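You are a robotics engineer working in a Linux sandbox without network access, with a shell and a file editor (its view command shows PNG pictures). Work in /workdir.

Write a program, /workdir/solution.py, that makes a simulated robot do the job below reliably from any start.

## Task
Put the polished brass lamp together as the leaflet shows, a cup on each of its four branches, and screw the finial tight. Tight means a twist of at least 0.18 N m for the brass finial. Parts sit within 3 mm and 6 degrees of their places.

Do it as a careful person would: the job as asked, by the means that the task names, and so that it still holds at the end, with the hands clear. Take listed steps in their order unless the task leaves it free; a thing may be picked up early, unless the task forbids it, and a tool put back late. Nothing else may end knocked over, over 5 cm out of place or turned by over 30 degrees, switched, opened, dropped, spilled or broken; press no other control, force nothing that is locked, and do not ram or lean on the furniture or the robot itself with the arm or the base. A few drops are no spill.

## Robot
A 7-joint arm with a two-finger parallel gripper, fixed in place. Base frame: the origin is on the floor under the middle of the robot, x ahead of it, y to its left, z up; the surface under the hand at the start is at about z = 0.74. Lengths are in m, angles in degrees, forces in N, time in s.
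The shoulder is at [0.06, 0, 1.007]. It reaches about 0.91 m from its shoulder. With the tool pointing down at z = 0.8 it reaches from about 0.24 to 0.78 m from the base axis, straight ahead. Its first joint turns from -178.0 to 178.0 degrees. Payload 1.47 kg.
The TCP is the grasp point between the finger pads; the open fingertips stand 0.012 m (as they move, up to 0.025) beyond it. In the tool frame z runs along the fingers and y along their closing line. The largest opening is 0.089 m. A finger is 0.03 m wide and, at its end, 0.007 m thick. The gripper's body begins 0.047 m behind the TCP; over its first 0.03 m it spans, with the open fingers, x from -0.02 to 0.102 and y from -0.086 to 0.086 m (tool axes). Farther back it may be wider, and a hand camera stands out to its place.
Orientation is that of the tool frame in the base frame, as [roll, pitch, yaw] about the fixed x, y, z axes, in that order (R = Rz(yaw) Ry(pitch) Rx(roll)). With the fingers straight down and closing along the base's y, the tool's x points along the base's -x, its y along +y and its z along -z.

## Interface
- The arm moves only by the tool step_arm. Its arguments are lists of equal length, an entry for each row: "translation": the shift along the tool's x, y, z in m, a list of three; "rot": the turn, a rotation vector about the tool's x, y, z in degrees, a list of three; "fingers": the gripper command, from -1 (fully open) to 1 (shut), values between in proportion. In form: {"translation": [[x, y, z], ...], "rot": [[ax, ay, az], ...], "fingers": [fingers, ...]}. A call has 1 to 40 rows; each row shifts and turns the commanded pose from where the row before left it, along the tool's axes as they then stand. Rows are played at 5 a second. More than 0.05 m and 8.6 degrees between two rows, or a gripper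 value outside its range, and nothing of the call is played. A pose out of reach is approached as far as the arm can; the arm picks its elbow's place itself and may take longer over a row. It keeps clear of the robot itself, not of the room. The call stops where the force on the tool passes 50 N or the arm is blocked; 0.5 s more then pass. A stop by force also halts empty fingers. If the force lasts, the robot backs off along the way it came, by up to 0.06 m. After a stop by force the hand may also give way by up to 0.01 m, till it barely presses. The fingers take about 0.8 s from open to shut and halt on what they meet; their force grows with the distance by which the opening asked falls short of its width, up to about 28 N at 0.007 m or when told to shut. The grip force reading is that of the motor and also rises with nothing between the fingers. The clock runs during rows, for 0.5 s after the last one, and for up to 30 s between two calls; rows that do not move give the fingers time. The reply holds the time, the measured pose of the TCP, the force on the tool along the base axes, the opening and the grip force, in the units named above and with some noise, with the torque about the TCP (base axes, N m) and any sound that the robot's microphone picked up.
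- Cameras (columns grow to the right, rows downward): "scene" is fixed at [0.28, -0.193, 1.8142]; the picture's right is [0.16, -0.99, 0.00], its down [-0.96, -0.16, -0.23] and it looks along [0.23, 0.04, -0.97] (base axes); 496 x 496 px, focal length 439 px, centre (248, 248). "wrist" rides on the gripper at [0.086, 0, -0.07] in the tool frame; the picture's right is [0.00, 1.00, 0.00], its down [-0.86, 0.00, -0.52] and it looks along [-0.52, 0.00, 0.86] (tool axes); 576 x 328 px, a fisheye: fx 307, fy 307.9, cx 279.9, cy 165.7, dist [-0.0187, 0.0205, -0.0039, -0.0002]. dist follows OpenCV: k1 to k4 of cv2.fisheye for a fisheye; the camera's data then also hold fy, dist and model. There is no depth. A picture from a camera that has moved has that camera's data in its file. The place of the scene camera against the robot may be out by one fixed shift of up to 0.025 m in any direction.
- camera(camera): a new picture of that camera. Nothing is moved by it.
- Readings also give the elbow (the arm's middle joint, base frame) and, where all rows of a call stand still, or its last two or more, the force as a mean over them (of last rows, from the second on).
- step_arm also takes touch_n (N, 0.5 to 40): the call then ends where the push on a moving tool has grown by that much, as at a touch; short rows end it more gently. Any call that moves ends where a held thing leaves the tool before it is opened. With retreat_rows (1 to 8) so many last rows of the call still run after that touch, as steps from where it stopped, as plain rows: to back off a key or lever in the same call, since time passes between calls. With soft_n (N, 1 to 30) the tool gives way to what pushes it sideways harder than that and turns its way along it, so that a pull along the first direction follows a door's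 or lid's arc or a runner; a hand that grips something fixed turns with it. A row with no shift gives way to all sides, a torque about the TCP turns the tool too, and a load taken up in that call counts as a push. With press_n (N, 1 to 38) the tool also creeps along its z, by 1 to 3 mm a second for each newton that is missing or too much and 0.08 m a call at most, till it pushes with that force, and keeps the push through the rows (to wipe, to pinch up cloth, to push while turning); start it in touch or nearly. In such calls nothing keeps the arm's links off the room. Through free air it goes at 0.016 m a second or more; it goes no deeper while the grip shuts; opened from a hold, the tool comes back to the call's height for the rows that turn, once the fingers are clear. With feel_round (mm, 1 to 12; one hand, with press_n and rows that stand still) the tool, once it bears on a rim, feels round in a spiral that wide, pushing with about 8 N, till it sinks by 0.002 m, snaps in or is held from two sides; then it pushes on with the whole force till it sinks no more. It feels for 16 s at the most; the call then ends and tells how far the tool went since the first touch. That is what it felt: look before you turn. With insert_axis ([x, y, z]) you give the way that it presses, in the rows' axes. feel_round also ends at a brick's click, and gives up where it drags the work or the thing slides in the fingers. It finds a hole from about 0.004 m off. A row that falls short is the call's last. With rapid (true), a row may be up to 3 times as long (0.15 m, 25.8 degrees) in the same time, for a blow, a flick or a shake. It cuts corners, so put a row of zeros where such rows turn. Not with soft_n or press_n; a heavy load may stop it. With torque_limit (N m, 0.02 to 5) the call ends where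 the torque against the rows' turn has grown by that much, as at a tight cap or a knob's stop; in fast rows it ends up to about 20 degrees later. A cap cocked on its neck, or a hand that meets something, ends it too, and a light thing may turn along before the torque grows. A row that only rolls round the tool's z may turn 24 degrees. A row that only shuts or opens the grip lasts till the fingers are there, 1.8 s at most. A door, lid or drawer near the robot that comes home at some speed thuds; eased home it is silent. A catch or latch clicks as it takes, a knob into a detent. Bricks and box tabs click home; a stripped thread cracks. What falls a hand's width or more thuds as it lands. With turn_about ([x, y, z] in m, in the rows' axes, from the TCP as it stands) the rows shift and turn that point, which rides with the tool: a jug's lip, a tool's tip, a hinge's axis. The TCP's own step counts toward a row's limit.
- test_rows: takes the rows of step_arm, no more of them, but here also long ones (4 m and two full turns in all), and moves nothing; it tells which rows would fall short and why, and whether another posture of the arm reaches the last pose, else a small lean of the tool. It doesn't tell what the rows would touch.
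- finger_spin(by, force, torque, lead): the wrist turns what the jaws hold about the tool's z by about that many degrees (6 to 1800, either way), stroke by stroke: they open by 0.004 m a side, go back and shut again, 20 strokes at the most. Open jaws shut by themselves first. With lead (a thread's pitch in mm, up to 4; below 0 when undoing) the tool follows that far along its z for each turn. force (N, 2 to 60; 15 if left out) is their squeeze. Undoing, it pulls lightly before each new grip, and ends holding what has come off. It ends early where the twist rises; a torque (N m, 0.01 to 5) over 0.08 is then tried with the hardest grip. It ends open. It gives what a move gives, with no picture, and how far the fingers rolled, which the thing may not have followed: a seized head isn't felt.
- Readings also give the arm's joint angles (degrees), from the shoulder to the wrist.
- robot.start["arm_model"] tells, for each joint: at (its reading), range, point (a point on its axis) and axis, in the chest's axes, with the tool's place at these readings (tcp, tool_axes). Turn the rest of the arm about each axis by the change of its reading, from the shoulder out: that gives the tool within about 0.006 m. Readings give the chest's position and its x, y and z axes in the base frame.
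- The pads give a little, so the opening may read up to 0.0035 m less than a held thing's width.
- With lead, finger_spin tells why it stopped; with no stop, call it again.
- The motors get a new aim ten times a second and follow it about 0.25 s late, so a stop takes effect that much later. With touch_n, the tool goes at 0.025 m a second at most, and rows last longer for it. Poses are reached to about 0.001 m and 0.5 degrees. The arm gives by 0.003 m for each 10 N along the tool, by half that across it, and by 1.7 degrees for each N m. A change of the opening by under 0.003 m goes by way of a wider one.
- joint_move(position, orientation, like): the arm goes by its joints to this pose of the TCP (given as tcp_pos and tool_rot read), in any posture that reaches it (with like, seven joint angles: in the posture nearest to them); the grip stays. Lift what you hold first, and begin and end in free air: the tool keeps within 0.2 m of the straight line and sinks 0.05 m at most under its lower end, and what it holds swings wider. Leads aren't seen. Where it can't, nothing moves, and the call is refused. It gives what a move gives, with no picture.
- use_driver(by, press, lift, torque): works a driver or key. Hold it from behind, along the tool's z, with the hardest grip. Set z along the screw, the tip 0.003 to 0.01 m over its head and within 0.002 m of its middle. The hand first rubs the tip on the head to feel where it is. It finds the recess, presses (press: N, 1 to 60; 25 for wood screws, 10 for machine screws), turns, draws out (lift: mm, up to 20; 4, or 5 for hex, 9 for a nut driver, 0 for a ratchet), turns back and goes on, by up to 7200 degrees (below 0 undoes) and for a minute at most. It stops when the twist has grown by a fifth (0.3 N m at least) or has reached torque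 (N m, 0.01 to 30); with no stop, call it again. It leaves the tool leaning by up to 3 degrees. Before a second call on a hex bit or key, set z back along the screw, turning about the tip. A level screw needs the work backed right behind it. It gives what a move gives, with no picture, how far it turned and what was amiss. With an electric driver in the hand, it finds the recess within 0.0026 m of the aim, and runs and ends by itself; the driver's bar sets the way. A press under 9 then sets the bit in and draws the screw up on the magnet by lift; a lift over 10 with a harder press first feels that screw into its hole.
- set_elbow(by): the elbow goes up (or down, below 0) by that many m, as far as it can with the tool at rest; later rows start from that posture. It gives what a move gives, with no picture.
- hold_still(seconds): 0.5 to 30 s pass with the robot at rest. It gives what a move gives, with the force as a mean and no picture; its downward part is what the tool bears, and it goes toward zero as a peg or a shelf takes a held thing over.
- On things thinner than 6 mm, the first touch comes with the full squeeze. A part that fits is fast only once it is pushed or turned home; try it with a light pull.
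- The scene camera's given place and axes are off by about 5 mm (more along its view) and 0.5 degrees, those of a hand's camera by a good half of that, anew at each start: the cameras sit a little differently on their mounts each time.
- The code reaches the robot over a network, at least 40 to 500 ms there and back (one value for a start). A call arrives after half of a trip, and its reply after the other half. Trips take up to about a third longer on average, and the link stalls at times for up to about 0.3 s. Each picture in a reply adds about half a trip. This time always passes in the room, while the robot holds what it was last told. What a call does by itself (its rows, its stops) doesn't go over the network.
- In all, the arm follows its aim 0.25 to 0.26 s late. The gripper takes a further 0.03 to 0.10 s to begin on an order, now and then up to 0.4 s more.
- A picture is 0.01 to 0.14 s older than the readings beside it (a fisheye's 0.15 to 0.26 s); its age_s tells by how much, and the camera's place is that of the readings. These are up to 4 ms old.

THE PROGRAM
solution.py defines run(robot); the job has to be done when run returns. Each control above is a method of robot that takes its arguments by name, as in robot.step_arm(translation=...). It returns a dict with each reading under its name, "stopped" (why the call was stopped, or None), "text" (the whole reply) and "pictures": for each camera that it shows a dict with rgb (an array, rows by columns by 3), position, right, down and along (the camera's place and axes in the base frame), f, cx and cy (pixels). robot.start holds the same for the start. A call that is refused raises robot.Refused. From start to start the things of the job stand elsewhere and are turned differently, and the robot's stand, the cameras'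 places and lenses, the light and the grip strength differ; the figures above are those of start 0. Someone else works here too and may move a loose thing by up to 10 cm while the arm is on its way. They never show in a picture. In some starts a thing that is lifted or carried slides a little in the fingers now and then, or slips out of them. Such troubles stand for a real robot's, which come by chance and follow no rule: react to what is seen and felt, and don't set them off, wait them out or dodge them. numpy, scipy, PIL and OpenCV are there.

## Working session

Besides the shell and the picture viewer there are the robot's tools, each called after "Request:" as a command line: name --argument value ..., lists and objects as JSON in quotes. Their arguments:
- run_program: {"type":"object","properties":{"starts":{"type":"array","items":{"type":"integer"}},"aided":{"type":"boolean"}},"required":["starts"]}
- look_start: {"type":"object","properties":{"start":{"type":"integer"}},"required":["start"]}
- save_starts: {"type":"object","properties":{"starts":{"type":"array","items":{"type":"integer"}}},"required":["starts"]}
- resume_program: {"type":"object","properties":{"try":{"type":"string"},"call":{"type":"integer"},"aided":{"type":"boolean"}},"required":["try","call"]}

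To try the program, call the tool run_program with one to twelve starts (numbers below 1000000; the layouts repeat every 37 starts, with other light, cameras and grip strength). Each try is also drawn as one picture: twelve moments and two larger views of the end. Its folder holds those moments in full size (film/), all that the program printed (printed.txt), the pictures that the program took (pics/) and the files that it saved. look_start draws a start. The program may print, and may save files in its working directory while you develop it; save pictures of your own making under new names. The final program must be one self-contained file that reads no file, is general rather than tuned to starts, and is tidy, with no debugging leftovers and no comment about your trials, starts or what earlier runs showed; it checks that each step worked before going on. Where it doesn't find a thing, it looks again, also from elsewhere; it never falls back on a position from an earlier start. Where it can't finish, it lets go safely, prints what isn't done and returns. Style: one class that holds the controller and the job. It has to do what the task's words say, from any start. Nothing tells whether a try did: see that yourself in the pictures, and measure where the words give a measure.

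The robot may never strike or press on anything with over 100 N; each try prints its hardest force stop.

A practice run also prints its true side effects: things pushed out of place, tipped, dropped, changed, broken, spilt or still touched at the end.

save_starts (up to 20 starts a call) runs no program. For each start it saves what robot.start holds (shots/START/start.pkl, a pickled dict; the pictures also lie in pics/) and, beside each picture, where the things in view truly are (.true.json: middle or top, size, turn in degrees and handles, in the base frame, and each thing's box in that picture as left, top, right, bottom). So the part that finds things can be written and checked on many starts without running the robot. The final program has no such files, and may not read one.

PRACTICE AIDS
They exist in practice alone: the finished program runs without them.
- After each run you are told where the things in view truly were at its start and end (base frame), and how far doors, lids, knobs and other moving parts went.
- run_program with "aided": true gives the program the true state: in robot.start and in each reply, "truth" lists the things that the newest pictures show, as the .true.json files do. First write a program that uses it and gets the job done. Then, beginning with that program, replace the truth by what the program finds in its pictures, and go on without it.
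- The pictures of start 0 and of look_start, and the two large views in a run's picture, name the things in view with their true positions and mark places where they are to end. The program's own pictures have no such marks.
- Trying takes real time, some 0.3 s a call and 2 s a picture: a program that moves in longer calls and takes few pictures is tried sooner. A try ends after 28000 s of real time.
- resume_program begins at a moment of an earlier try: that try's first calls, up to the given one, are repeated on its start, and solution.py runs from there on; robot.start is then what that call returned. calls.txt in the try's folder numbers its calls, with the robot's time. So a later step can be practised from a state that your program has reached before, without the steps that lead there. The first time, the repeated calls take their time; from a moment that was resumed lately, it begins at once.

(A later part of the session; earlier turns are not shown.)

```bash
cd /workdir; cat w/src/d_vision.py w/src/e_search.py
```

```text
# ---------------------------------------------------------------- vision

def table_colour(pictures):
    """Colour of the grey table, the commonest dark and dull thing in view."""
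    pixels = np.concatenate([cv2.blur(p['rgb'], (5, 5))[:200:4, ::4].reshape(-1, 3) for p in pictures]).astype(float)
    light = pixels.mean(1)
    return np.median(pixels[(np.ptp(pixels, axis=1) < 0.4 * light) & (light < np.median(light))], 0)


def glare(rgb, brass):
    """Mask of the small white patches that border on brass: lights mirrored in it."""
    count, labels = cv2.connectedComponents(cv2.dilate(np.uint8(rgb.min(2) > 205), np.ones((3, 3))))
    rims = ndimage.maximum_filter(labels, 5) * (labels == 0)
    share = np.bincount(rims.flat, brass.flat, count) / (np.bincount(rims.flat, minlength=count) + 1)
    return ((share > 0.25) & (np.bincount(labels.flat) < 1500))[labels]


def make_view(picture, grey, fingers):
    """A hand-camera picture with its colours balanced and sorted by material, and the fingers' mesh in it."""
    colour = cv2.GaussianBlur((picture['rgb'] * grey.mean() / grey).astype(np.float32), (0, 0), 0.7)
    red, green, blue = colour.transpose(2, 0, 1)
    light = colour.mean(2) / np.float32(grey.mean())
    brass = np.clip(((green - 0.4 * red - 0.6 * blue) / (green + 20) - 0.04) / 0.12, 0, 1) * (red > 0.9 * green)
    brass[glare(picture['rgb'], brass)] = 1
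    wood = np.clip(((red - green) / (red + 20) - 0.07) / 0.06, 0, 1) * (1 - brass)
    paper = np.clip((light - 1.7) / 0.4, 0, 1) * (1 - wood)
    layers = np.dstack([colour, brass])
    slope = np.dstack([cv2.Scharr(layers, -1, 1, 0, scale=1 / 32), cv2.Scharr(layers, -1, 0, 1, scale=1 / 32)])
    axes = Rotation.from_matrix(np.transpose([picture['right'], picture['down'], picture['along']])).as_matrix()
    view = Record(given=pose(axes, picture['position']), lens=np.array([picture['f'], picture['fy']]),
                  centre=np.array([picture['cx'], picture['cy']]), dist=picture['dist'], fingers=fingers.faces,
                  light=light, brass=brass, wood=wood, paper=paper, slope=slope, free=np.ones_like(brass))
    set_mount(view, np.zeros(7))
    cover(view, fingers, 3)
    return view


def set_mount(view, mount):
    """Correct a view for the camera's shift, turn (radians) and relative error of focal length."""
    view.camera = view.given @ shift(mount[:3]) @ turn(np.degrees(mount[3:6]))
    view.focal = view.lens * (1 + mount[6])


def silhouette(view, mesh, margin=0):
    """Mask of the pixels that a mesh covers, grown by a margin."""
    mask = np.zeros(view.brass.shape, np.uint8)
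    w = np.linspace(0, 1, 6)[:-1, None, None, None]
    rims = (mesh.faces * (1 - w) + np.roll(mesh.faces, -1, 1) * w).transpose(1, 2, 0, 3).reshape(len(mesh.faces), -1, 3)
    for rim in np.round(project(view, rims) * 4).astype(np.int32):
        cv2.fillPoly(mask, [rim], 1, shift=2)
    return cv2.dilate(mask, np.ones((2 * margin + 1,) * 2, np.uint8))


def cover(view, mesh, margin=2):
    """Mark the pixels of a mesh as accounted for."""
    view.free = view.free * (1 - silhouette(view, mesh, margin))


def project(view, points):
    """Pixels of base-frame points in a fisheye picture."""
    c = (points - view.camera[:3, 3]) @ view.camera[:3, :3]
    r = np.maximum(np.hypot(c[..., 0], c[..., 1]), 1e-9)
    angle = np.minimum(np.arctan2(r, c[..., 2]), 1.5)
    bent = angle * np.polyval([*view.dist[::-1], 1], angle ** 2)
    return view.centre + view.focal * c[..., :2] * (bent / r)[..., None]


def in_frame(view, pixels, margin=2):
    return ((pixels > margin) & (pixels < np.array(view.brass.shape[::-1]) - 1 - margin)).all(-1)


def sample(image, pixels):
    """Values of an image at an (n, m, 2) array of pixels, 0 outside it."""
    return cv2.remap(image, pixels.astype(np.float32), None, cv2.INTER_LINEAR)


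def nearness(faces, eye, points):
    """For each line of sight: the point's distance over that of the first face hit, 0 for no hit."""
    v = faces - eye
    normal = np.cross(v[:, 1] - v[:, 0], v[:, 2] - v[:, 0])
    volume = dot(normal, v[:, 0])
    v, normal, volume = (a[volume < -1e-15] for a in (v, normal, volume))
    corners, rays = unit(v), points - eye
    middle = unit(corners.sum(1))
    i, j = np.nonzero(middle @ unit(rays).T >= dot(corners, middle[:, None]).min(1, initial=1)[:, None])
    hit = (dot(np.cross(v, np.roll(v, -1, 1))[i], rays[j][:, None]) <= 0).all(1)
    result = np.zeros(len(points))
    np.maximum.at(result, j[hit], (dot(normal[i], rays[j]) / volume[i])[hit])
    return result


def contour(mesh, T, view, others=(), count=250):
    """Points on the edges of a mesh that a view shows, in the mesh's frame, with the edges'
    directions (the body lies to their left) and whether they are on its outline."""
    eye = apply(inverse(T), view.camera[:3, 3])
    a, b, n1, n2 = mesh.edges.transpose(1, 0, 2)
    front1, front2 = dot(eye - a, n1) > 0, dot(eye - a, n2) > 0
    keep = np.flatnonzero((front1 != front2) | (front1 & (dot(n1, n2) < 0.55)))
    keep = keep[dot(np.cross(n1[keep], n2[keep]), (b - a)[keep]) < 0]
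    a, along, rim = a[keep], (b - a)[keep], (front1 != front2)[keep]
    across = np.cross(unit(a - eye), along) / norm(a - eye)[:, None]
    ends = np.cumsum(norm(across)) * view.focal[0]
    step = max(2.0, ends[-1] / (2 * count))
    s = np.arange(step / 2, ends[-1], step)
    i = np.searchsorted(ends, s)
    t = 1 - (ends[i] - s) / (norm(across[i]) * view.focal[0])
    points, rim = a[i] + t[:, None] * along[i], rim[i]
    side = np.sign(dot(across[i], (n1 + n2)[keep][i]))[:, None]
    probes = points + unit(across[i]) * side * rim[:, None] * 0.4 * MM
    near = nearness(mesh.faces, eye, probes)
    seen = (near < 1 + MM / norm(points - eye)) & in_frame(view, project(view, apply(T, points)))
    other = nearness(np.concatenate([view.fingers, *others]), view.camera[:3, 3], apply(T, probes))
    seen &= other < 1.01
    near = np.maximum(near, other)
    return Record(points=points[seen], along=(unit(along[i]) * side)[seen], outer=(rim & (near == 0))[seen], step=step)


def contour_pixels(line, T, view):
    """Pixels of a contour and its outward normals in the picture."""
    pixels = project(view, apply(T, line.points))
    tangent = unit(project(view, apply(T, line.points + 0.1 * MM * line.along)) - pixels)
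    return pixels, np.c_[-tangent[:, 1], tangent[:, 0]]


def find_edges(view, pixels, normals, outer, reach):
    """Offset along each normal to the likeliest edge in the picture, and how clear that edge is (0 to 1)."""
    s = np.arange(-reach - 1, reach + 1.1, 0.5)
    spots = pixels[:, None] + normals[:, None] * s[:, None]
    slope = sample(view.slope, spots).reshape(len(pixels), len(s), 2, 4)
    across = np.einsum('nsdc,nd->nsc', slope, normals)
    along = np.einsum('nsdc,nd->nsc', slope, normals[:, ::-1] * [1, -1])
    strength = norm(across[..., :3])
    clear = strength / (strength + 4) * strength ** 2 / (strength ** 2 + 3 * norm(along[..., :3]) ** 2 + 1e-9)
    fading = ndimage.maximum_filter1d(np.clip(-across[..., 3] / 0.1, 0, 1), 5, axis=1)
    merit = clear * np.where(outer[:, None], 0.35 + 0.65 * fading, 1) * np.exp(-0.7 * (s / reach) ** 2)
    peak = (strength[:, 1:-1] >= strength[:, :-2]) & (strength[:, 1:-1] > strength[:, 2:])
    rows = np.arange(len(pixels))
    k = np.argmax(merit[:, 1:-1] * peak, 1) + 1
    before, at, after = strength[rows, k - 1], strength[rows, k], strength[rows, k + 1]
    fine = 0.25 * (after - before) / np.maximum(2 * at - before - after, 1e-6)
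    return s[k] + np.clip(fine, -0.25, 0.25), clear[rows, k] * peak[rows, k - 1]


def edge_terms(line, T, view, reach):
    """Residuals (px) and weights of a contour, its base-frame points, and each residual's gradient by its point."""
    pixels, normals = contour_pixels(line, T, view)
    offset, clear = find_edges(view, pixels, normals, line.outer, reach)
    points = apply(T, line.points)
    gradient = dot(project(view, points[:, None] + 0.1 * MM * np.eye(3)) - pixels[:, None], normals[:, None]) / (0.1 * MM)
    weight = clear * np.where(line.outer, 1, 0.6) / (1 + (offset / (0.25 * reach)) ** 2)
    return Record(offset=offset, clear=clear, weight=weight, points=points, gradient=gradient)


def fit(mesh, T, views, slack, reaches=(8, 5, 3, 2), others=(), axes=np.eye(3), pivot=None):
    """Move a mesh onto the edges that the views show. The slack tells how far its pose may be out:
    three shifts (mm) and three turns about the given axes through the pivot."""
    prior = 1 / np.r_[np.multiply(slack[:3], MM), np.radians(slack[3:])] ** 2
    pivot = mesh.faces.mean((0, 1)) if pivot is None else pivot
    moved = np.zeros(6)
    for reach in reaches:
        centre = apply(T, pivot)
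        H, g = np.diag(prior), -prior * moved
        for view in views:
            line = contour(mesh, T, view, others)
            if len(line.points) > 5:
                e = edge_terms(line, T, view, reach)
                J = np.c_[e.gradient @ axes, np.cross(e.points - centre, e.gradient) @ axes]
                H, g = H + J.T @ (J * e.weight[:, None]), g + J.T @ (e.weight * e.offset)
        step = np.linalg.solve(H, g)
        moved += step
        T = shift(axes @ step[:3]) @ turn(axes @ np.degrees(step[3:]), 1, centre) @ T
    return T


def agreement(mesh, T, views, others=(), sides=1.0):
    """How well the views bear out a brass mesh at a pose (0 to 1), and the length of edge (px) that they show.
    Edges that run up the picture count by the weight given for sides."""
    marks, length = 0, 0
    for view in views:
        line = contour(mesh, T, view, others)
        if len(line.points) > 5:
            pixels, normals = contour_pixels(line, T, view)
            offset, clear = find_edges(view, pixels, normals, line.outer, 3)
            inside = sample(view.brass, pixels[:, None] - normals[:, None] * [[1.5], [3]]).max(1)
            weight = line.step * np.interp(abs(normals[:, 1]), (0.1, 0.5), (sides, 1))
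            marks += weight @ (clear * np.exp(-(offset / 1.2) ** 2) * (0.3 + 0.7 * inside))
            length += weight.sum()
    return marks / (length + 10), length


def refit_held(hold, tool, view, others, doubt=False):
    """Pose of a part in the fingers, and how well a view bears it out. It is taken to have slid only where that
    fits clearly better, and a flat one, whose turn is hard to see edge-on, to have turned only in doubt."""
    mesh, T, contact = hold.kind.mesh, tool @ hold.pose, hold.grip.contact

    def refit(guess, slack, reaches):
        guess = fit(mesh, guess, [view], slack, reaches, others, tool[:3, :3], contact)
        return guess, agreement(mesh, guess, [view], others, 0.15)[0]

    best = refit(T, (1, 0.5, 1, 1, 1, 1) if hold.kind.round else (0.2, 0.4, 0.2, 0.5, 0.15, 0.5), (4, 3, 2))
    bar, down = max(best[1] + (0.03 if hold.kind.round else 0.07), 0.3), unit(tool[2, 1] * tool[:3, 1] - Z)
    guesses = [(shift(down * by * MM) @ T, (0.2, 0.4, 1, 0.5, 0.15, 0.5), (5, 3, 2)) for by in (2.5, 5, 7.5)]
    if hold.grip.width > 0.01 or doubt or best[1] < 0.15:
        guesses += [(shift(tool[:3, :3] @ (x, 0, z) * MM) @ turn(tool[:3, 1], angle, apply(T, contact)) @ T,
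                     (2, 0.5, 3, 1.5, 3, 1.5), (9, 5, 3, 2))
                    for x, z in [(0, 0), (0, 5), (0, -4), (4, 2), (-4, 2), (0, 10)] for angle in (0, -10, 10)]
    for guess in guesses:
        if best[1] > 0.55:
            break
        guess, quality = refit(*guess)
        if (merit := quality - 0.005 * apart(guess, T)[1]) > bar:
            best, bar = (guess, quality), merit
    return best


def calibrate(mount, sightings, reach):
    """One step of the joint fit of the camera's mount and the places of things that stand on the table.
    Sightings pair each such thing with the views that show it."""
    prior = 1 / np.array([3 * MM] * 3 + [0.006] * 3 + [0.006]) ** 2
    H = np.diag(np.r_[prior, np.full(2 * len(sightings), 1 / 0.01 ** 2)])
    g = np.r_[-prior * mount, np.zeros(2 * len(sightings))]
    for k, (part, views) in enumerate(sightings):
        index = np.r_[:7, 7 + 2 * k, 8 + 2 * k]
        for view in views:
            set_mount(view, mount)
            line = contour(part.kind.mesh, part.pose, view)
            if len(line.points) > 5:
                e = edge_terms(line, part.pose, view, reach)
                pixels, normals = contour_pixels(line, part.pose, view)
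                R, eye = view.camera[:3, :3], view.camera[:3, 3]
                J = np.c_[-e.gradient @ R, -np.cross(e.points - eye, e.gradient) @ R,
                          dot(pixels - view.centre, normals), e.gradient[:, :2]]
                H[np.ix_(index, index)] += J.T @ (J * e.weight[:, None])
                g[index] += J.T @ (e.weight * e.offset)
    step = np.linalg.solve(H, g)
    for (part, _), by in zip(sightings, step[7:].reshape(-1, 2)):
        part.pose = shift([*by, 0]) @ part.pose
    return mount + step[:7]

# ---------------------------------------------------------------- finding things

RISES = (0, 0.008, 0.016, 0.028)


def level_grid(xs, ys, z):
    return np.stack(np.broadcast_arrays(xs[:, None], ys[None], z), -1)


def overhead(views, material, grid):
    """Share of the views that show a material at each point of a grid."""
    total, weights = 0, 0
    for view in views:
        pixels = project(view, grid)
        weight = sample(view.free, pixels) * np.exp(-(norm(grid - view.camera[:3, 3]) / 0.6) ** 4)
        total, weights = total + weight * sample(getattr(view, material), pixels), weights + weight
    return total / (weights + 0.05)


def find_fixture(views, material, footprint):
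    """Pose of the rack or the leaflet, from a rectangle (mm) of its material with bare table around it."""
    xs, ys, cell = np.arange(-0.1, 1.3, 0.005), np.arange(-0.9, 0.9, 0.005), 0.005
    image = (2 * overhead(views, material, level_grid(xs, ys, TABLE + 0.005)) - 1).astype(np.float32)
    (x0, x1), (y0, y1) = np.multiply(footprint, MM)
    half = int(np.hypot(x1, y1) / cell) + 8
    local = level_grid(*[np.arange(-half, half + 1) * cell] * 2, 0)
    found = []
    for yaw in range(0, 360, 4):
        x, y, _ = apply(turn(Z, -yaw), local).transpose(2, 0, 1)
        gap = np.maximum(np.maximum(x0 - x, x - x1), np.maximum(y0 - y, y - y1))
        template = ((-0.03 < gap) & (gap < 0)) * 1.0 - ((0 < gap) & (gap < 0.03) & (x < x1))
        score = cv2.filter2D(image, -1, template.astype(np.float32), borderType=cv2.BORDER_REPLICATE)
        i, j = np.unravel_index(score.argmax(), score.shape)
        found.append((score[i, j], shift([xs[i], ys[j], TABLE]) @ turn(Z, yaw)))
    return max(found, key=lambda f: f[0])[1]


def find_leaflet(views):
    return placed(LEAFLET, find_fixture(views, 'paper', ((0, 100), (-211, 211))))


def find_rack(views):
    """The rack, turned so that its sockets fall on dark spots."""
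    T = find_fixture(views, 'wood', ((-65, 65), (-95, 95)))
    close = best_views(views, T[:3, 3])
    poses = [fit(RACK, T @ turn(Z, a), close, (10, 10, 0.01, 0.01, 0.01, 4), (8, 5, 3)) for a in (0, 180)]
    return placed(RACK, min(poses, key=lambda T: sum(
        sample(cv2.erode(v.light, np.ones((3, 3))), project(v, apply(T, RACK_SOCKETS))[None]).sum() for v in close)))


def large_discs(views, count=3):
    """Middles of the widest patches of brass on the table."""
    grid = level_grid(np.arange(0.1, 1, 0.004), np.arange(-0.8, 0.8, 0.004), TABLE + 0.008)
    radius = norm(level_grid(*[np.arange(-22, 23) * 0.004] * 2, 0))
    score = cv2.filter2D(overhead(views, 'brass', grid), -1, (radius < 0.075) - 0.5 * (radius < 0.088))
    for _ in range(count):
        middle = grid[np.unravel_index(score.argmax(), score.shape)]
        score[norm(grid - middle) < 0.1] = -np.inf
        yield np.array([*middle[:2], TABLE])


def best_views(views, point, count=4):
    """The nearest views in which a point and its surroundings are not hidden."""
    ring = point + np.array([[0, 0, 0], X, -X, Y, -Y]) * 0.025
    merit = np.array([sample(v.free, project(v, ring)[None]).mean() / norm(v.camera[:3, 3] - point) ** 2 for v in views])
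    return [views[i] for i in np.argsort(-merit)[:count] if merit[i] > 0.3 * merit.max()]


def rough_pose(kind, rest, rises, views, seed, window=18, cell=2 * MM):
    """The pose near a seed, at one of some heights over the table, in which a kind's silhouettes cover the most
    brass and the least else, with its score."""
    half = int(kind.radius / cell) + 12
    span = np.arange(-half - window, half + window + 1) * cell
    grid = level_grid(seed[0] + span, seed[1] + span, seed[2])
    images = [sample(v.free * (2 * v.brass - 1), project(v, grid)) for v in views]
    cells = level_grid(*[np.arange(2.0 * window + 1)] * 2, 0)[..., :2]
    best = (-np.inf, None)
    for yaw in range(0, 360, 10 if not kind.round else 20 if 10 < lean(rest) < 170 else 360):
        T = shift([*seed[:2], TABLE]) @ turn(Z, yaw) @ rest
        points, scores = apply(T, kind.points), 0
        for view, image in zip(views, images):
            eye = view.camera[:3, 3]
            shadow = eye[:2] + (points[:, :2] - eye[:2]) * ((seed[2] - eye[2]) / (points[:, 2:] - eye[2]))
            index = np.round((shadow - seed[:2]) / cell).astype(int) + half
            template = np.zeros((2 * half + 1,) * 2, np.float32)
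            template[tuple(index[((index >= 0) & (index <= 2 * half)).all(1)].T)] = 1
            match = cv2.matchTemplate(image, template, cv2.TM_CCORR)
            slant = (seed - eye)[:2] / (eye - seed)[2] / cell
            scores += np.array([sample(match, (cells + slant * rise)[..., ::-1]) for rise in rises]) / len(views)
        k, i, j = np.unravel_index(scores.argmax(), scores.shape)
        if scores[k, i, j] > best[0]:
            best = (scores[k, i, j], shift([(i - window) * cell, (j - window) * cell, rises[k]]) @ T)
    return best


def settle(kind, T, views, others=(), reaches=(6, 4, 3, 2)):
    """Refine the pose of a loose part. One that is not square on the table may be propped on something."""
    spin = 0.05 if kind.plain and abs(T[2, 2]) > 0.99 else 10
    if not kind.round or np.greater(apart(T, rested(kind, T)), (MM, 1)).any():
        T = fit(kind.mesh, T, views, (5, 5, 3, 6, 6, spin), reaches, others, pivot=kind.middle)
        if np.greater(apart(T, rested(kind, T)), (5 * MM, 4)).any():
            return T
    return fit(kind.mesh, rested(kind, T), views, (5, 5, 0.02, 0.05, 0.05, spin), reaches, others, pivot=kind.middle)


def nearest_rest(kind, T):
    return min(kind.rests, key=lambda R: abs(lean(R) - lean(T)) if kind.round else norm(R[2, :3] - T[2, :3]))


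def rested(kind, T):
    """The nearest pose in which a part lies still on the table."""
    rest = nearest_rest(kind, T)
    if kind.round and 10 < lean(rest) < 170:
        rest = rest @ turn(Z, heading(rest[2]) - heading(T[2]))
    return shift([*apply(T, kind.middle)[:2], TABLE]) @ turn(Z, heading((T @ inverse(rest))[:, 0])) @ rest


def identify(names, views, seed):
    """What the brass at a seed may be: for the likely kinds, the best pose and the evidence for it."""
    found, most = {}, 25
    for way in ('standing', 'lying', 'propped'):
        best = max((f.quality for f in found.values()), default=0)
        if best > 0.5 or way == 'propped' and (best > 0.33 or most < 70):
            break
        rough = [(*rough_pose(kind, rest, RISES if way == 'propped' or not kind.round else [0], views, seed), name)
                 for name, kind in KINDS.items() if name in names for rest in (kind.props if way == 'propped' else kind.rests)
                 if way in ('propped', 'lying' if 10 < lean(rest) < 170 else 'standing')]
        rough.sort(key=lambda r: -r[0])
        for score, T, name in rough[:6]:
            most = max(most, score)
            if score > 0.7 * most:
                kind = KINDS[name]
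                if name == 'branch ring':
                    T = max((T @ turn(Z, a) for a in range(0, 90, 15)), key=lambda T: agreement(kind.mesh, T, views)[0])
                T = settle(kind, T, views)
                quality, length = agreement(kind.mesh, T, views)
                evidence = (quality - 0.2) * length * (0.8 if kind.round and lean(T) > 10 else 1)
                if name not in found or evidence > found[name].evidence:
                    found[name] = Record(**vars(make_part(name, T)), quality=quality, evidence=evidence, cover=score)
    return {name: f for name, f in found.items() if f.cover > 0.7 * most and f.evidence > 0}


def find_parts(views, names):
    """Account for the brass in the views, the largest patch first. Yields the candidates for each thing found."""
    xs, ys = np.arange(-0.2, 1.05, 0.003), np.arange(-0.9, 0.9, 0.003)
    grids = [level_grid(xs, ys, TABLE + z) for z in (0.008, 0.028)]
    share = np.array([overhead(views, 'brass', grid) for grid in grids])
    for _ in range(40):
        labels, count = ndimage.label(ndimage.maximum_filter(share.max(0), 3) > 0.6)
        areas = np.bincount(labels[share.max(0) > 0.6], minlength=1)
        if areas.max() < 12:
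            return
        patch = labels == areas.argmax()
        inner = ndimage.distance_transform_edt(patch)
        seed = np.mean(grids, 0)[inner > 0.7 * inner.max()].mean(0)
        distance = norm((grids[0] - seed)[..., :2])
        close = best_views(views, seed, 3)
        found = identify(names, close, seed) if close else {}
        if not found:
            share[:, patch & (distance < 0.05)] = 0
            continue
        yield found
        best = max(found.values(), key=lambda f: f.evidence)
        for view in views:
            cover(view, placed(best.kind.mesh, best.pose))
        near = np.ix_((distance < 0.12).any(1), (distance < 0.12).any(0))
        for layer, grid in zip(share, grids):
            layer[near] = np.minimum(layer[near], overhead(views, 'brass', grid[near]))


def name_parts(things, wanted):
    """Give the wanted names to the things that fit them best. The others are kept as nameless obstacles."""
    parts = [max(found.values(), key=lambda f: f.evidence) for found in things]
    merit = np.array([[found[name].evidence / best.evidence + found[name].quality if name in found else -1 for name in wanted]
                      for found, best in zip(things, parts)]).reshape(len(things), len(wanted))
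    names = {i: wanted[j] for i, j in zip(*linear_sum_assignment(-merit)) if merit[i, j] > 0.6}
    return [things[i][names[i]] if i in names else Record(name=None, kind=part.kind, pose=part.pose)
            for i, part in enumerate(parts)]
```

```bash
cd /workdir; cat w/src/f_arm.py w/src/g_plan.py
```

```text
# ---------------------------------------------------------------- the hand and the arm

OPEN = 0.0886
SHOULDER = np.array([0.06, 0, 1.007])
EASY_RANGE = np.array([[-160, -105, -90, 36, -120, -60, -160], [160, 110, 90, 200, 120, 160, 160]])


def fingertip(width):
    """How far the fingertips stand beyond the TCP at an opening."""
    return 0.012 + 0.055 * (np.sqrt(1 - (0.6448 - (OPEN - width) / 0.11) ** 2) - 0.7643)


def finger_mesh(width):
    y, z = width / 2 / MM, fingertip(width) / MM
    finger = loft([[(-15.5, y, h), (15.5, y, h), (15.5, y + thick, h), (-15.5, y + thick, h)]
                   for h, thick in [(z - 65, 24), (z - 42, 13), (z - 22, 11), (z - 18, 7), (z - 1, 6.5)]])
    return joined([finger, placed(finger, turn(Z, 180))])


def hand_boxes(width, opened):
    """Boxes (low and high corner; y stands for both sides) that hold the hand while it goes between two openings."""
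    y, wide, z = width / 2 / MM, opened / 2 / MM, fingertip(width) / MM
    return MM * np.array([[(-15.5, y + 1.5, z - 20), (15.5, wide + 7, z)],
                          [(-16, y + 1.5, z - 42), (16, wide + 13, z - 20)],
                          [(-20, y, -47), (20, wide + 28, z - 42)],
                          [(-25, -99, -120), (25, max(wide + 47, 57), -42)],
                          [(-45, -99, -155), (45, 62, -62)],
                          [(-63, -99, -125), (0, 45, -75)],
                          [(20, -99, -135), (108, 28, -56)]])


def hand_corners(boxes):
    return np.array([c for low, high in boxes for c in itertools.product((low[0], high[0]), (-high[1], high[1]), (low[2], high[2]))])


def hand_gap(tool, boxes, points, far=0.01):
    """Distance from the hand to the nearest of some points; those that are far from it may be passed over."""
    x, y, z = tool[:3, :3].T @ points.T - (tool[:3, 3] @ tool[:3, :3])[:, None]
    y = abs(y)
    near = (x > -0.065 - far) & (x < 0.11 + far) & (y < 0.095 + far) & (z > -0.155 - far) & (z < 0.03 + far)
    low, high = boxes.transpose(1, 2, 0)[..., None]
    squares = sum((np.clip(c[near], a, b) - c[near]) ** 2 for c, a, b in zip((x, y, z), low, high))
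    return np.sqrt(squares.min(initial=1))


def arm_gap(bones, tree):
    """Distance from the forearm and the wrist, given by the points that join them, to the table and to a point tree."""
    points = np.linspace(bones[:, :-1], bones[:, 1:], 8).reshape(-1, 3)
    return min(points[:, 2].min() - TABLE, tree.query(points, distance_upper_bound=0.105)[0].min()) - 0.062


def make_arm(start):
    """The arm's kinematics in the base frame."""
    model, chest = start['arm_model'], pose(np.transpose(start['chest axes']), start['chest position'])
    return Record(at=np.array(model['at']), limits=np.transpose(model['range']), points=apply(chest, model['point']),
                  axes=unit(model['axis'] @ chest[:3, :3].T), tool=chest @ pose(np.transpose(model['tool_axes']), model['tcp']))


def forward(arm, q):
    """Joint axes, points on them, and the tool's axes and place, for rows of joint angles."""
    R, p, axes, points = np.tile(np.eye(3), (len(q), 1, 1)), np.zeros((len(q), 3)), [], []
    for k in range(7):
        axes.append(R @ arm.axes[k])
        points.append(R @ arm.points[k] + p)
        by = Rotation.from_rotvec(axes[k] * np.radians(q[:, k:k + 1] - arm.at[k])).as_matrix()
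        R, p = by @ R, points[k] + dot(by, (p - points[k])[:, None])
    return np.stack(axes, 1), np.stack(points, 1), R @ arm.tool[:3, :3], R @ arm.tool[:3, 3] + p


def postures(arm, tools):
    """Elbow-up postures for tool poses: their strain (infinite if out of reach), joint angles and outer bones."""
    tools = np.array(tools)
    q = np.array([[c[0], 20, 0, 100, 0, 60, -c[5]] for c in map(polar, tools)])
    give = np.array([1, 1, 0.02, 1, 1, 1, 1])
    for _ in range(24):
        axes, points, R, p = forward(arm, q)
        twist = Rotation.from_matrix(tools[:, :3, :3] @ R.transpose(0, 2, 1)).as_rotvec()
        error = np.c_[tools[:, :3, 3] - p, 0.2 * twist]
        if norm(error).max() < MM:
            break
        J = np.concatenate([np.cross(axes, p[:, None] - points), 0.2 * axes], 2)
        pull = np.linalg.solve(J.transpose(0, 2, 1) @ (J * give[:, None]) + 1e-4 * np.eye(6), error[..., None])
        step = np.degrees(give * (J @ pull)[..., 0])
        q = np.clip(q + step / np.maximum(abs(step).max(1, keepdims=True) / 25, 1), *arm.limits)
    spare = np.minimum(q - EASY_RANGE[0], EASY_RANGE[1] - q).min(1)
    strain = (np.clip(30 - spare, 0, None) / 30) ** 2 + 0.5 * np.exp(-(q[:, 5] / 20) ** 2)
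    back = tools[:, :3, 3, None] - tools[:, :3, 2, None] * [0.247, 0.15]
    return (np.where((norm(error) < MM) & (spare > 0), strain, np.inf), q,
            np.concatenate([points[:, [3, 5]], back.transpose(0, 2, 1)], 1))


def polar(T):
    """A tool pose as azimuth, radius and height about the shoulder, two tilts, and the spin about its own axis."""
    p = T[:3, 3] - SHOULDER
    R = turn(Z, -heading(p))[:3, :3] @ T[:3, :3]
    tilt = unit(np.array([R[1, 2], -R[0, 2], 0])) * (180 - lean(R))
    return np.array([heading(p), norm(p[:2]), p[2], *tilt[:2], heading(turn(-tilt)[:3, :3] @ R[:, 0])])


def from_polar(azimuth, radius, height, roll, pitch, spin):
    return (shift(SHOULDER) @ turn(Z, azimuth) @ shift([radius, 0, height])
            @ turn([roll, pitch, 0]) @ turn(Z, spin) @ turn(X, 180))


def within_reach(T):
    """The pose itself, or the first one toward the robot that leaves the elbow bent."""
    for _ in range(40):
        wrist = T[:3, 3] - 0.247 * T[:3, 2] - SHOULDER
        along = wrist @ T[:3, 2]
        if np.hypot(along, norm(wrist - along * T[:3, 2]) - 0.076) < 0.632:
            break
        T = shift(-0.01 * unit(wrist * [1, 1, 0])) @ T
    return T


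def straight(A, B, step=0.04, angle=7.0):
    """Poses from A (left out) to B along a line."""
    distance, between = apart(A, B)
    count = int(max(distance / step, between / angle)) + 1
    rotation = rotation_vector(inverse(A) @ B)
    return [shift(t * (B - A)[:3, 3]) @ A @ turn(rotation, t) for t in np.arange(1, count + 1) / count]


def swing(A, B):
    """Poses from A (left out) to B round the robot; the wrist never spins through its far side."""
    a, b = polar(A), polar(B)
    count = int(max(abs(b - a) / (4, 0.03, 0.03, 5, 5, 7))) + 1
    return [within_reach(from_polar(*a + t * (b - a))) for t in np.arange(1, count) / count] + [B]


# ---------------------------------------------------------------- planning

SLIDING_PITCHES = (-42, -49)
ROUTE_GAP = 0.025
YAWS = [turn(Z, a) for a in range(0, 360, 15)]


def make_hold(kind, grip, in_tool):
    """A part in the fingers: its pose in the tool frame, and the room that the hand takes up."""
    boxes = hand_boxes(grip.width, grip.opened)
    return Record(kind=kind, grip=grip, pose=in_tool, boxes=boxes, corners=hand_corners(boxes))


def pitch(hold):
    """How far the hand leans over the upright part; the camera is on top where it is positive."""
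    return np.degrees(np.arctan2(hold.pose[0, 2], -hold.pose[2, 2]))


def pitched(hold, angle):
    """The hold after the hand has pivoted about the pads' contact to a pitch."""
    return make_hold(hold.kind, hold.grip, turn(Y, pitch(hold) - angle, apply(hold.pose, hold.grip.contact)) @ hold.pose)


def tool_at(hold, goal, above):
    """The tool pose that has the held part a height above its goal."""
    up = goal.base.pose[:3, 2] if goal.travel else Z
    return shift(up * above) @ goal.base.pose @ goal.offset @ inverse(hold.pose)


def pivot_height(hold, goal):
    """The lowest height over its seat at which the rod, sticking through a part, is still short of the palm."""
    return goal.travel - hold.grip.contact[2] - apply(hold.pose, hold.grip.contact)[2] - 0.047 + 15 * MM


def rise(tool, points, level):
    """Poses from a tool pose (left out) upward until points that ride with the tool are all above a level."""
    by = max(level - apply(tool, points)[:, 2].min(), 0)
    return [within_reach(T) for T in straight(tool, shift(Z * by) @ tool, 0.03)]


def laden(hold):
    return np.r_[hold.corners, apply(hold.pose, hold.kind.shell)]


def way_out(tool, hold, by=0.04):
    """Poses that draw the open fingers off a part and above whatever stands on the table."""
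    back = tool @ shift(-Z * by)
    return straight(tool, back, 0.02) + rise(back, hold.corners, LOW_THINGS)


def overhang(world, tool, boxes):
    """How far the hand has to be drawn back along its fingers before it can rise."""
    corners = hand_corners(boxes)
    return next((by for by in (0, 0.03, 0.06) if all(
        hand_gap(T, boxes, world.points) > world.room for T in rise(tool @ shift(-Z * by), corners, world.level))), 0)


def outside(outline, spots):
    """How far spots on the table lie outside a convex outline."""
    return (spots[:, :2] @ outline[:, :2].T + outline[:, 2]).max(1)


def clear_track(world, outline, tool, hold, end):
    """Poses from a tool pose to an end, on the curve that keeps a load best over bare table within an outline."""
    track, ground = [tool] + swing(tool, end), cKDTree(world.points[:, :2])
    bow = unit(np.cross(Z, (end - tool)[:3, 3])) * np.sin(np.linspace(0, np.pi, len(track)))[:, None]

    def risk(width):
        spots = ([apply(T @ hold.pose, hold.kind.middle) for T in track] + bow * width)[:, :2]
        excess = [0.04 - ground.query(spots)[0], abs(norm(spots - SHOULDER[:2]) - 0.5) - 0.15, outside(outline, spots)]
        return np.clip(excess, 0, None).sum() + 0.4 * abs(width)

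    return [shift(by) @ T for by, T in zip(bow * min(np.linspace(-0.15, 0.15, 7), key=risk), track)]


def low_route(world, track, hold):
    """The poses of a track, each as low as there is room for, so that a load has not far to fall."""
    load, tall = laden(hold), world.points[world.points[:, 2] > LOW_THINGS]
    tree, levels = cKDTree(tall), np.linspace(world.level, CARRYING_LEVEL, 14)

    def at(T, level):
        return within_reach(shift(Z * (level - apply(T, load)[:, 2].min())) @ T)

    def lowest(T):
        tools = [at(T, level) for level in levels[1:]]
        strain, _, bones = postures(world.arm, tools)
        roomy = itertools.takewhile(lambda k: ROUTE_GAP < min(
            hand_gap(tools[k], hold.boxes, tall, ROUTE_GAP), arm_gap(bones[k:k + 1], world.tree) - 0.01,
            tree.query(apply(tools[k], load), distance_upper_bound=0.05)[0].min()), range(len(tools)))
        return min((levels[k + 1] for k in roomy if strain[k] < 1), default=world.level)

    heights = [lowest(T) for T in track]
    heights[-1] = max(heights[-1], apply(track[-1], load)[:, 2].min())
    return [at(T, level) for T, level in zip(track, ndimage.maximum_filter1d(heights, 3))] + track[-1:]


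def has_room(world, tool, hold):
    return apply(tool, hold.corners)[:, 2].min() > TABLE + world.room / 2 and hand_gap(tool, hold.boxes, world.points) > world.room


def route_cost(world, tools, hold, loaded=False):
    """Cost of passing through tool poses; infinite where they are out of reach or too near anything."""
    gap = 1
    for tool in tools:
        gap = min(gap, hand_gap(tool, hold.boxes, world.points))
        if loaded:
            gap = min(gap, world.tree.query(apply(tool @ hold.pose, hold.kind.shell[::3]), distance_upper_bound=0.02)[0].min() - 2 * MM)
        if gap < world.room or apply(tool, hold.corners)[:, 2].min() < TABLE + world.room / 2:
            return np.inf
    strain, _, bones = postures(world.arm, tools)
    if arm_gap(bones, world.tree) < 5 * MM:
        return np.inf
    return strain.max() + 1.5 * max(1 - gap / 0.008, 0) ** 2 + 2 * max(1 - gap / 0.003, 0)


def grasp_options(part):
    """Cost, grip and tool poses (the firmest first) for each direction from which a part may be taken, deep or shallow."""
    axis = part.pose[:3, 2]
    for grip in part.kind.grips:
        if not part.kind.round or grip.closing is Z:
            lines = [part.pose[:3, :3] @ grip.closing]
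        elif abs(axis[2]) > 0.8:
            lines = [unit(np.cross(axis, turn(Z, a)[:3, 0])) for a in range(0, 180, 15)]
        else:
            lines = [unit(np.cross(axis, Z))]
        for y in (sign * line for line in lines for sign in (1, -1) if abs(line[2]) < 0.5):
            z, tilts = unit(y[2] * y - Z), (0, 10, -10, 20, -20, 28, -28, 35, -35, 42, -42, 50, 58)
            depths, sides = [(1, 0.75), (0.55, 0.4)], (0, 8, -8, 12, -12)[:5 if grip.cost else 3]
            if grip.approach is not None:
                z = part.pose[:3, :3] @ grip.approach
                z, tilts, depths, sides = -np.sign(z[2]) * z, [0] * int(abs(z[2]) > 0.85), [(1, 0.85, 0.7)], [0]
            square = pose(np.transpose([np.cross(y, z), y, z]), apply(part.pose, grip.contact))
            blind = not part.kind.round and square[:3, 0] @ part.pose[:3, 0] < -0.7
            for tilt, shares in itertools.product(tilts, depths):
                tools = [((side / 15) ** 2 + 1.5 * (1 - share), square @ turn(Y, tilt)
                          @ shift([(side if tilt >= 0 else -side) * MM, 0, max(share * grip.depth, 2.5 * MM) - fingertip(grip.width)]))
                         for share in shares for side in sides]
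                yield grip.cost + abs(tilt) / 100 + (tilt / 50) ** 2 + 0.7 * blind, grip, tools


def grasps(world, part):
    """The grasps that fit between a part's neighbours and are within reach, the best first."""
    near = world.points[norm(world.points - part.pose[:3, 3]) < 0.3]
    own, found = apply(part.pose, part.kind.points[::2]), []
    ends = [make_part(part.name, part.pose @ flip) for flip in part.kind.flips]
    for end, (cost, grip, tools) in [(end, option) for end in ends for option in grasp_options(end)]:
        hold = make_hold(part.kind, grip, None)
        for extra, tool in tools:
            if (apply(tool, hold.corners)[:, 2].min() > TABLE + 0.9 * MM and hand_gap(tool, hold.boxes, own) > 0.3 * MM
                    and (gap := hand_gap(tool, hold.boxes, near)) > world.room):
                hold.pose = inverse(tool) @ end.pose
                if part.kind.plain:
                    hold.pose = hold.pose @ turn(Z, heading(hold.pose[2]) if grip.closing is Z else heading(hold.pose[1]) - 90)
                found.append(Record(tool=tool, hold=hold, cost=cost + extra + max(1 - gap / 0.008, 0) + abs(polar(tool)[5]) / 500))
                break
    for grasp, strain in zip(found, postures(world.arm, [g.tool for g in found])[0] if found else []):
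        grasp.cost += strain + sum(2 for T in world.failed if np.less(apart(T, grasp.tool), (0.03, 25)).all())
    return sorted((g for g in found if g.cost < np.inf), key=lambda g: g.cost)


def plan_placing(world, hold, goals):
    """The best way to bring a held part to one of some goals and get the hand clear again, or None."""
    options = [Record(goal=goal, pitch=angle, last=pitched(hold, angle) if angle else hold, cost=goal.cost + 0.4 * bool(angle))
               for goal in goals for angle in (None, *goal.pitches) if not (goal.travel and hold.grip.cost)]
    options = [o for o in options if has_room(world, tool_at(o.last, o.goal, 0), hold)]
    if not options:
        return None
    seats = [tool_at(o.last, o.goal, 0) for o in options]
    for option, seat, strain in zip(options, seats, postures(world.arm, seats)[0]):
        option.cost += abs(polar(seat)[5]) / 500 + ((180 - lean(seat)) / 90) ** 2
        option.least = option.cost + strain
    best = None
    for option in sorted(options, key=lambda o: o.least)[:12]:
        if option.least > (best.cost - 0.1 if best else 1e9):
            break
        goal, last = option.goal, option.last
        standoff, seat = tool_at(hold, goal, goal.travel + goal.standoff), tool_at(last, goal, 0)
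        level = max(pivot_height(hold, goal), 0) if option.pitch else 0
        turning = [tool_at(pitched(hold, a), goal, level) for a in np.linspace(pitch(hold), pitch(last), 5)]
        out = way_out(seat, hold)
        down = straight(standoff, turning[0], 0.02) + turning + straight(turning[-1], seat, 0.03)
        option.cost += max(route_cost(world, [standoff] + rise(standoff, laden(hold), world.level), hold, True),
                           route_cost(world, down + out + rise(out[-1], hold.corners, world.level), hold))
        if option.cost < (best.cost if best else np.inf):
            best = option
    return best


def plan_approach(world, grasp):
    """Add the empty hand's way in to a grasp. Tells its cost."""
    tool, hold = grasp.tool, grasp.hold
    grasp.back = 0.04 + overhang(world, tool @ shift(-Z * 0.04), hold.boxes)
    out = way_out(tool, hold, grasp.back)
    grasp.way_in = rise(out[-1], hold.corners, world.level)[::-1] + out[-1:]
    return route_cost(world, out + grasp.way_in, hold) + 30 * (grasp.back - 0.04)


def plan_taking(world, grasp):
    """Add to a grasp the way in and the lift that frees the part, straight up or out from under something.
    Tells their cost."""
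    cost, along = plan_approach(world, grasp), grasp.tool[:3, 2]
    lifts = [0.024 * Z, 0.01 * Z - (grasp.back + 0.01) * along, 0.02 * Z - grasp.back * unit(along * [1, 1, 0])]
    for extra, grasp.lift in enumerate(lifts if cost < np.inf else []):
        free = shift(grasp.lift) @ grasp.tool
        tools = straight(grasp.tool, free, 0.025)[1:] + rise(free, laden(grasp.hold), world.level)
        if (lifting := route_cost(world, tools, grasp.hold, True)) < np.inf:
            return max(cost, lifting + extra)
    return np.inf


def can_take(world, part):
    return any(plan_taking(world, grasp) < np.inf for grasp in grasps(world, part))


def plan_dragging(world, part):
    """A way to set a fingertip on a part and draw it toward open table within easy reach, or None."""
    own, hold = apply(part.pose, part.kind.shell), make_hold(part.kind, make_grip(0, 0, 0, play=0), None)
    middle, tall = own.mean(0), cKDTree(world.points[world.points[:, 2] > LOW_THINGS, :2])
    pulls = [by for by in (0.06 * yaw[:3, 0] for yaw in YAWS)
             if world.tree.query(np.linspace(own + by / 6, own + by, 6))[0].min() > 3 * MM]
    pulls.sort(key=lambda by: abs(norm((middle + by - SHOULDER)[:2]) - 0.43) - 2 * min(tall.query((middle + by)[:2])[0], 0.2))
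    for by, tilt, yaw in itertools.product(pulls[:6], (20, 35, 45, 52), YAWS):
        spot = own[np.argmax(2 * own[:, 2] - norm((own - middle + 0.008 * yaw[:3, 0])[:, :2]))]
        tool = shift(spot) @ yaw @ turn(Y, -tilt) @ turn(X, 180) @ shift([15.5 * MM, 0, -fingertip(0)])
        drag = Record(tool=shift(Z * 6 * MM) @ tool, hold=hold, by=by)
        if route_cost(world, straight(tool, shift(by) @ tool, 0.01) + [tool], hold) < np.inf and plan_approach(world, drag) < np.inf:
            return drag
    return None


def plan_transfer(world, part, goals):
    """The best grasp of a part from which it can be brought to one of some goals, or None."""
    best, placings = None, {}
    for grasp in grasps(world, part):
        if best and grasp.cost > best.cost - 0.5:
            break
        hold = grasp.hold
        key = tuple(np.round(hold.pose[:3, 2 * part.kind.round:] * ([20] * (3 - 2 * part.kind.round) + [400])).flat)
        if key not in placings:
            placings[key] = plan_placing(world, hold, goals)
        if placings[key] is None or best and grasp.cost + placings[key].cost > best.cost:
            continue
        grasp.placing = placings[key]
        grasp.cost += grasp.placing.cost + 0.5 * plan_taking(world, grasp)
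        if grasp.cost < (best.cost if best else np.inf):
            best = grasp
    return best


def make_goal(base, offset, travel=0.0, standoff=0.03, pitches=(), cost=0):
    """A pose for a part, given relative to a base part; it is reached by a travel straight down."""
    return Record(base=base, offset=offset, travel=travel, standoff=standoff, pitches=pitches, cost=cost)


def lamp_goals(lamp, name):
    """The places on the lamp, as it stands, where a part of this name may go."""
    taken = [part.goal for part in lamp if part.name == name]
    if name == 'branch':
        ring = next(part for part in lamp if part.name == 'branch ring')
        sockets = [turn(Z, a) @ shift([SOCKET, 0, 0.02]) for a in range(0, 360, 90)]
        load = sum(goal.offset[:3, 0] for goal in taken)
        return [make_goal(ring, socket, PEG, 0.045, cost=1.5 * (norm(load + socket[:3, 0]) > 1.2))
                for socket in sockets if not any(np.allclose(socket, goal.offset) for goal in taken)]
    if name == 'cup':
        return [make_goal(part, shift(CUP_SEAT) @ yaw, PIN, 0.04) for part in lamp
                if part.name == 'branch' and not any(g.base is part for g in taken) for yaw in YAWS]
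    seat = FOOT_TOP + sum(KINDS[n].height for n in STEPS[:STEPS.index(name)] if n != 'branch')
    radial = heading(lamp[0].pose[:3, 3] - SHOULDER)
    return [make_goal(lamp[0], shift(Z * seat) @ yaw, ROD_TOP - seat, 0.02, () if name == 'finial' else SLIDING_PITCHES,
                      cost=(name == 'branch ring') * (((heading(yaw[:, 0]) - radial) % 90 - 45) / 45) ** 2) for yaw in YAWS]


def in_place(part):
    """The pose that a part has when it sits on its base: a round one at its present turn, a branch drooping a little."""
    aim = part.goal.base.pose @ part.goal.offset
    return aim @ (turn(Z, heading((inverse(aim) @ part.pose)[:, 0])) if part.kind.round else turn(Y, 3))


def spinning_pose(arm, finial):
    """The most upright tool pose within reach that has the finial between the pads."""
    grip = finial.kind.grips[0]
    middle = apply(finial.pose, grip.contact)
    upright = shift(middle + Z * (fingertip(grip.width) - grip.depth)) @ turn(Z, heading(middle - SHOULDER)) @ turn(X, 180)
    tools = [turn(upright[:3, 1], angle, middle) @ upright for angle in np.arange(0, 12, 1.5)]
    return tools[np.isfinite(postures(arm, tools)[0]).argmax()]


def lamp_to_come(lamp, name):
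    """The lamp as it will stand once the parts of a name are on it, with its crown at two turns."""
    parts = list(lamp)
    for step in STEPS[len(lamp) - 1:STEPS.index(name) + STEPS.count(name)]:
        goal = lamp_goals(parts, step)[0]
        parts.append(make_part(step, goal.base.pose @ goal.offset, goal))
    return parts + [make_part(part.name, turn(Z, 45, lamp[0].pose[:3, 3]) @ part.pose)
                    for part in parts[len(lamp):] if part.name in ('branch', 'cup')]


def table_goals(world, outline, kind, rest):
    """Free places within an outline on the table where a part may be left to come to a rest.
    A lying one had best point outward; a round one may lie either side up, or be left to tip back."""
    ways = [(rest, 0)]
    if kind.round and 10 < lean(rest) < 170:
        ways += [(shift(Z * 4 * MM) @ turn(Y, 14) @ rest, 1)] * bool(lean(rest) < 70)
        ways = [(T @ spin, extra) for T, extra in ways for spin in YAWS[::12 if kind.plain else 1]]
    spots = level_grid(np.arange(0, 0.7, 0.02), np.arange(-0.6, 0.7, 0.02), TABLE).reshape(-1, 3)
    spots = spots[outside(outline, spots) < -0.02]
    room = cKDTree(world.points[:, :2]).query(spots[:, :2])[0]
    cost = np.clip(0.13 - room, 0, 1) * 20 + (norm((spots - SHOULDER)[:, :2]) - 0.43) ** 2 * 60
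    goals = []
    for _ in range(3):
        spot = spots[cost.argmin()]
        for yaw, (way, extra) in itertools.product(YAWS[::2], ways):
            T = shift(spot) @ yaw @ way
            goals.append(make_goal(Record(pose=T), pose(), cost=cost.min() + extra + norm(T[:2, 2]) - T[:2, 2] @ unit(spot[:2])))
        cost[norm(spots - spot) < 0.08] = np.inf
    return goals


def make_world(arm, things, fixtures, failed=()):
    """What the hand must keep clear of and by how much, the level above all of it, and grasps that have not worked."""
    points = np.concatenate([apply(t.pose, t.kind.shell) for t in things] + fixtures)
    return Record(arm=arm, points=points, tree=cKDTree(points), room=1.5 * MM, level=points[:, 2].max() + 0.02, failed=failed)
```

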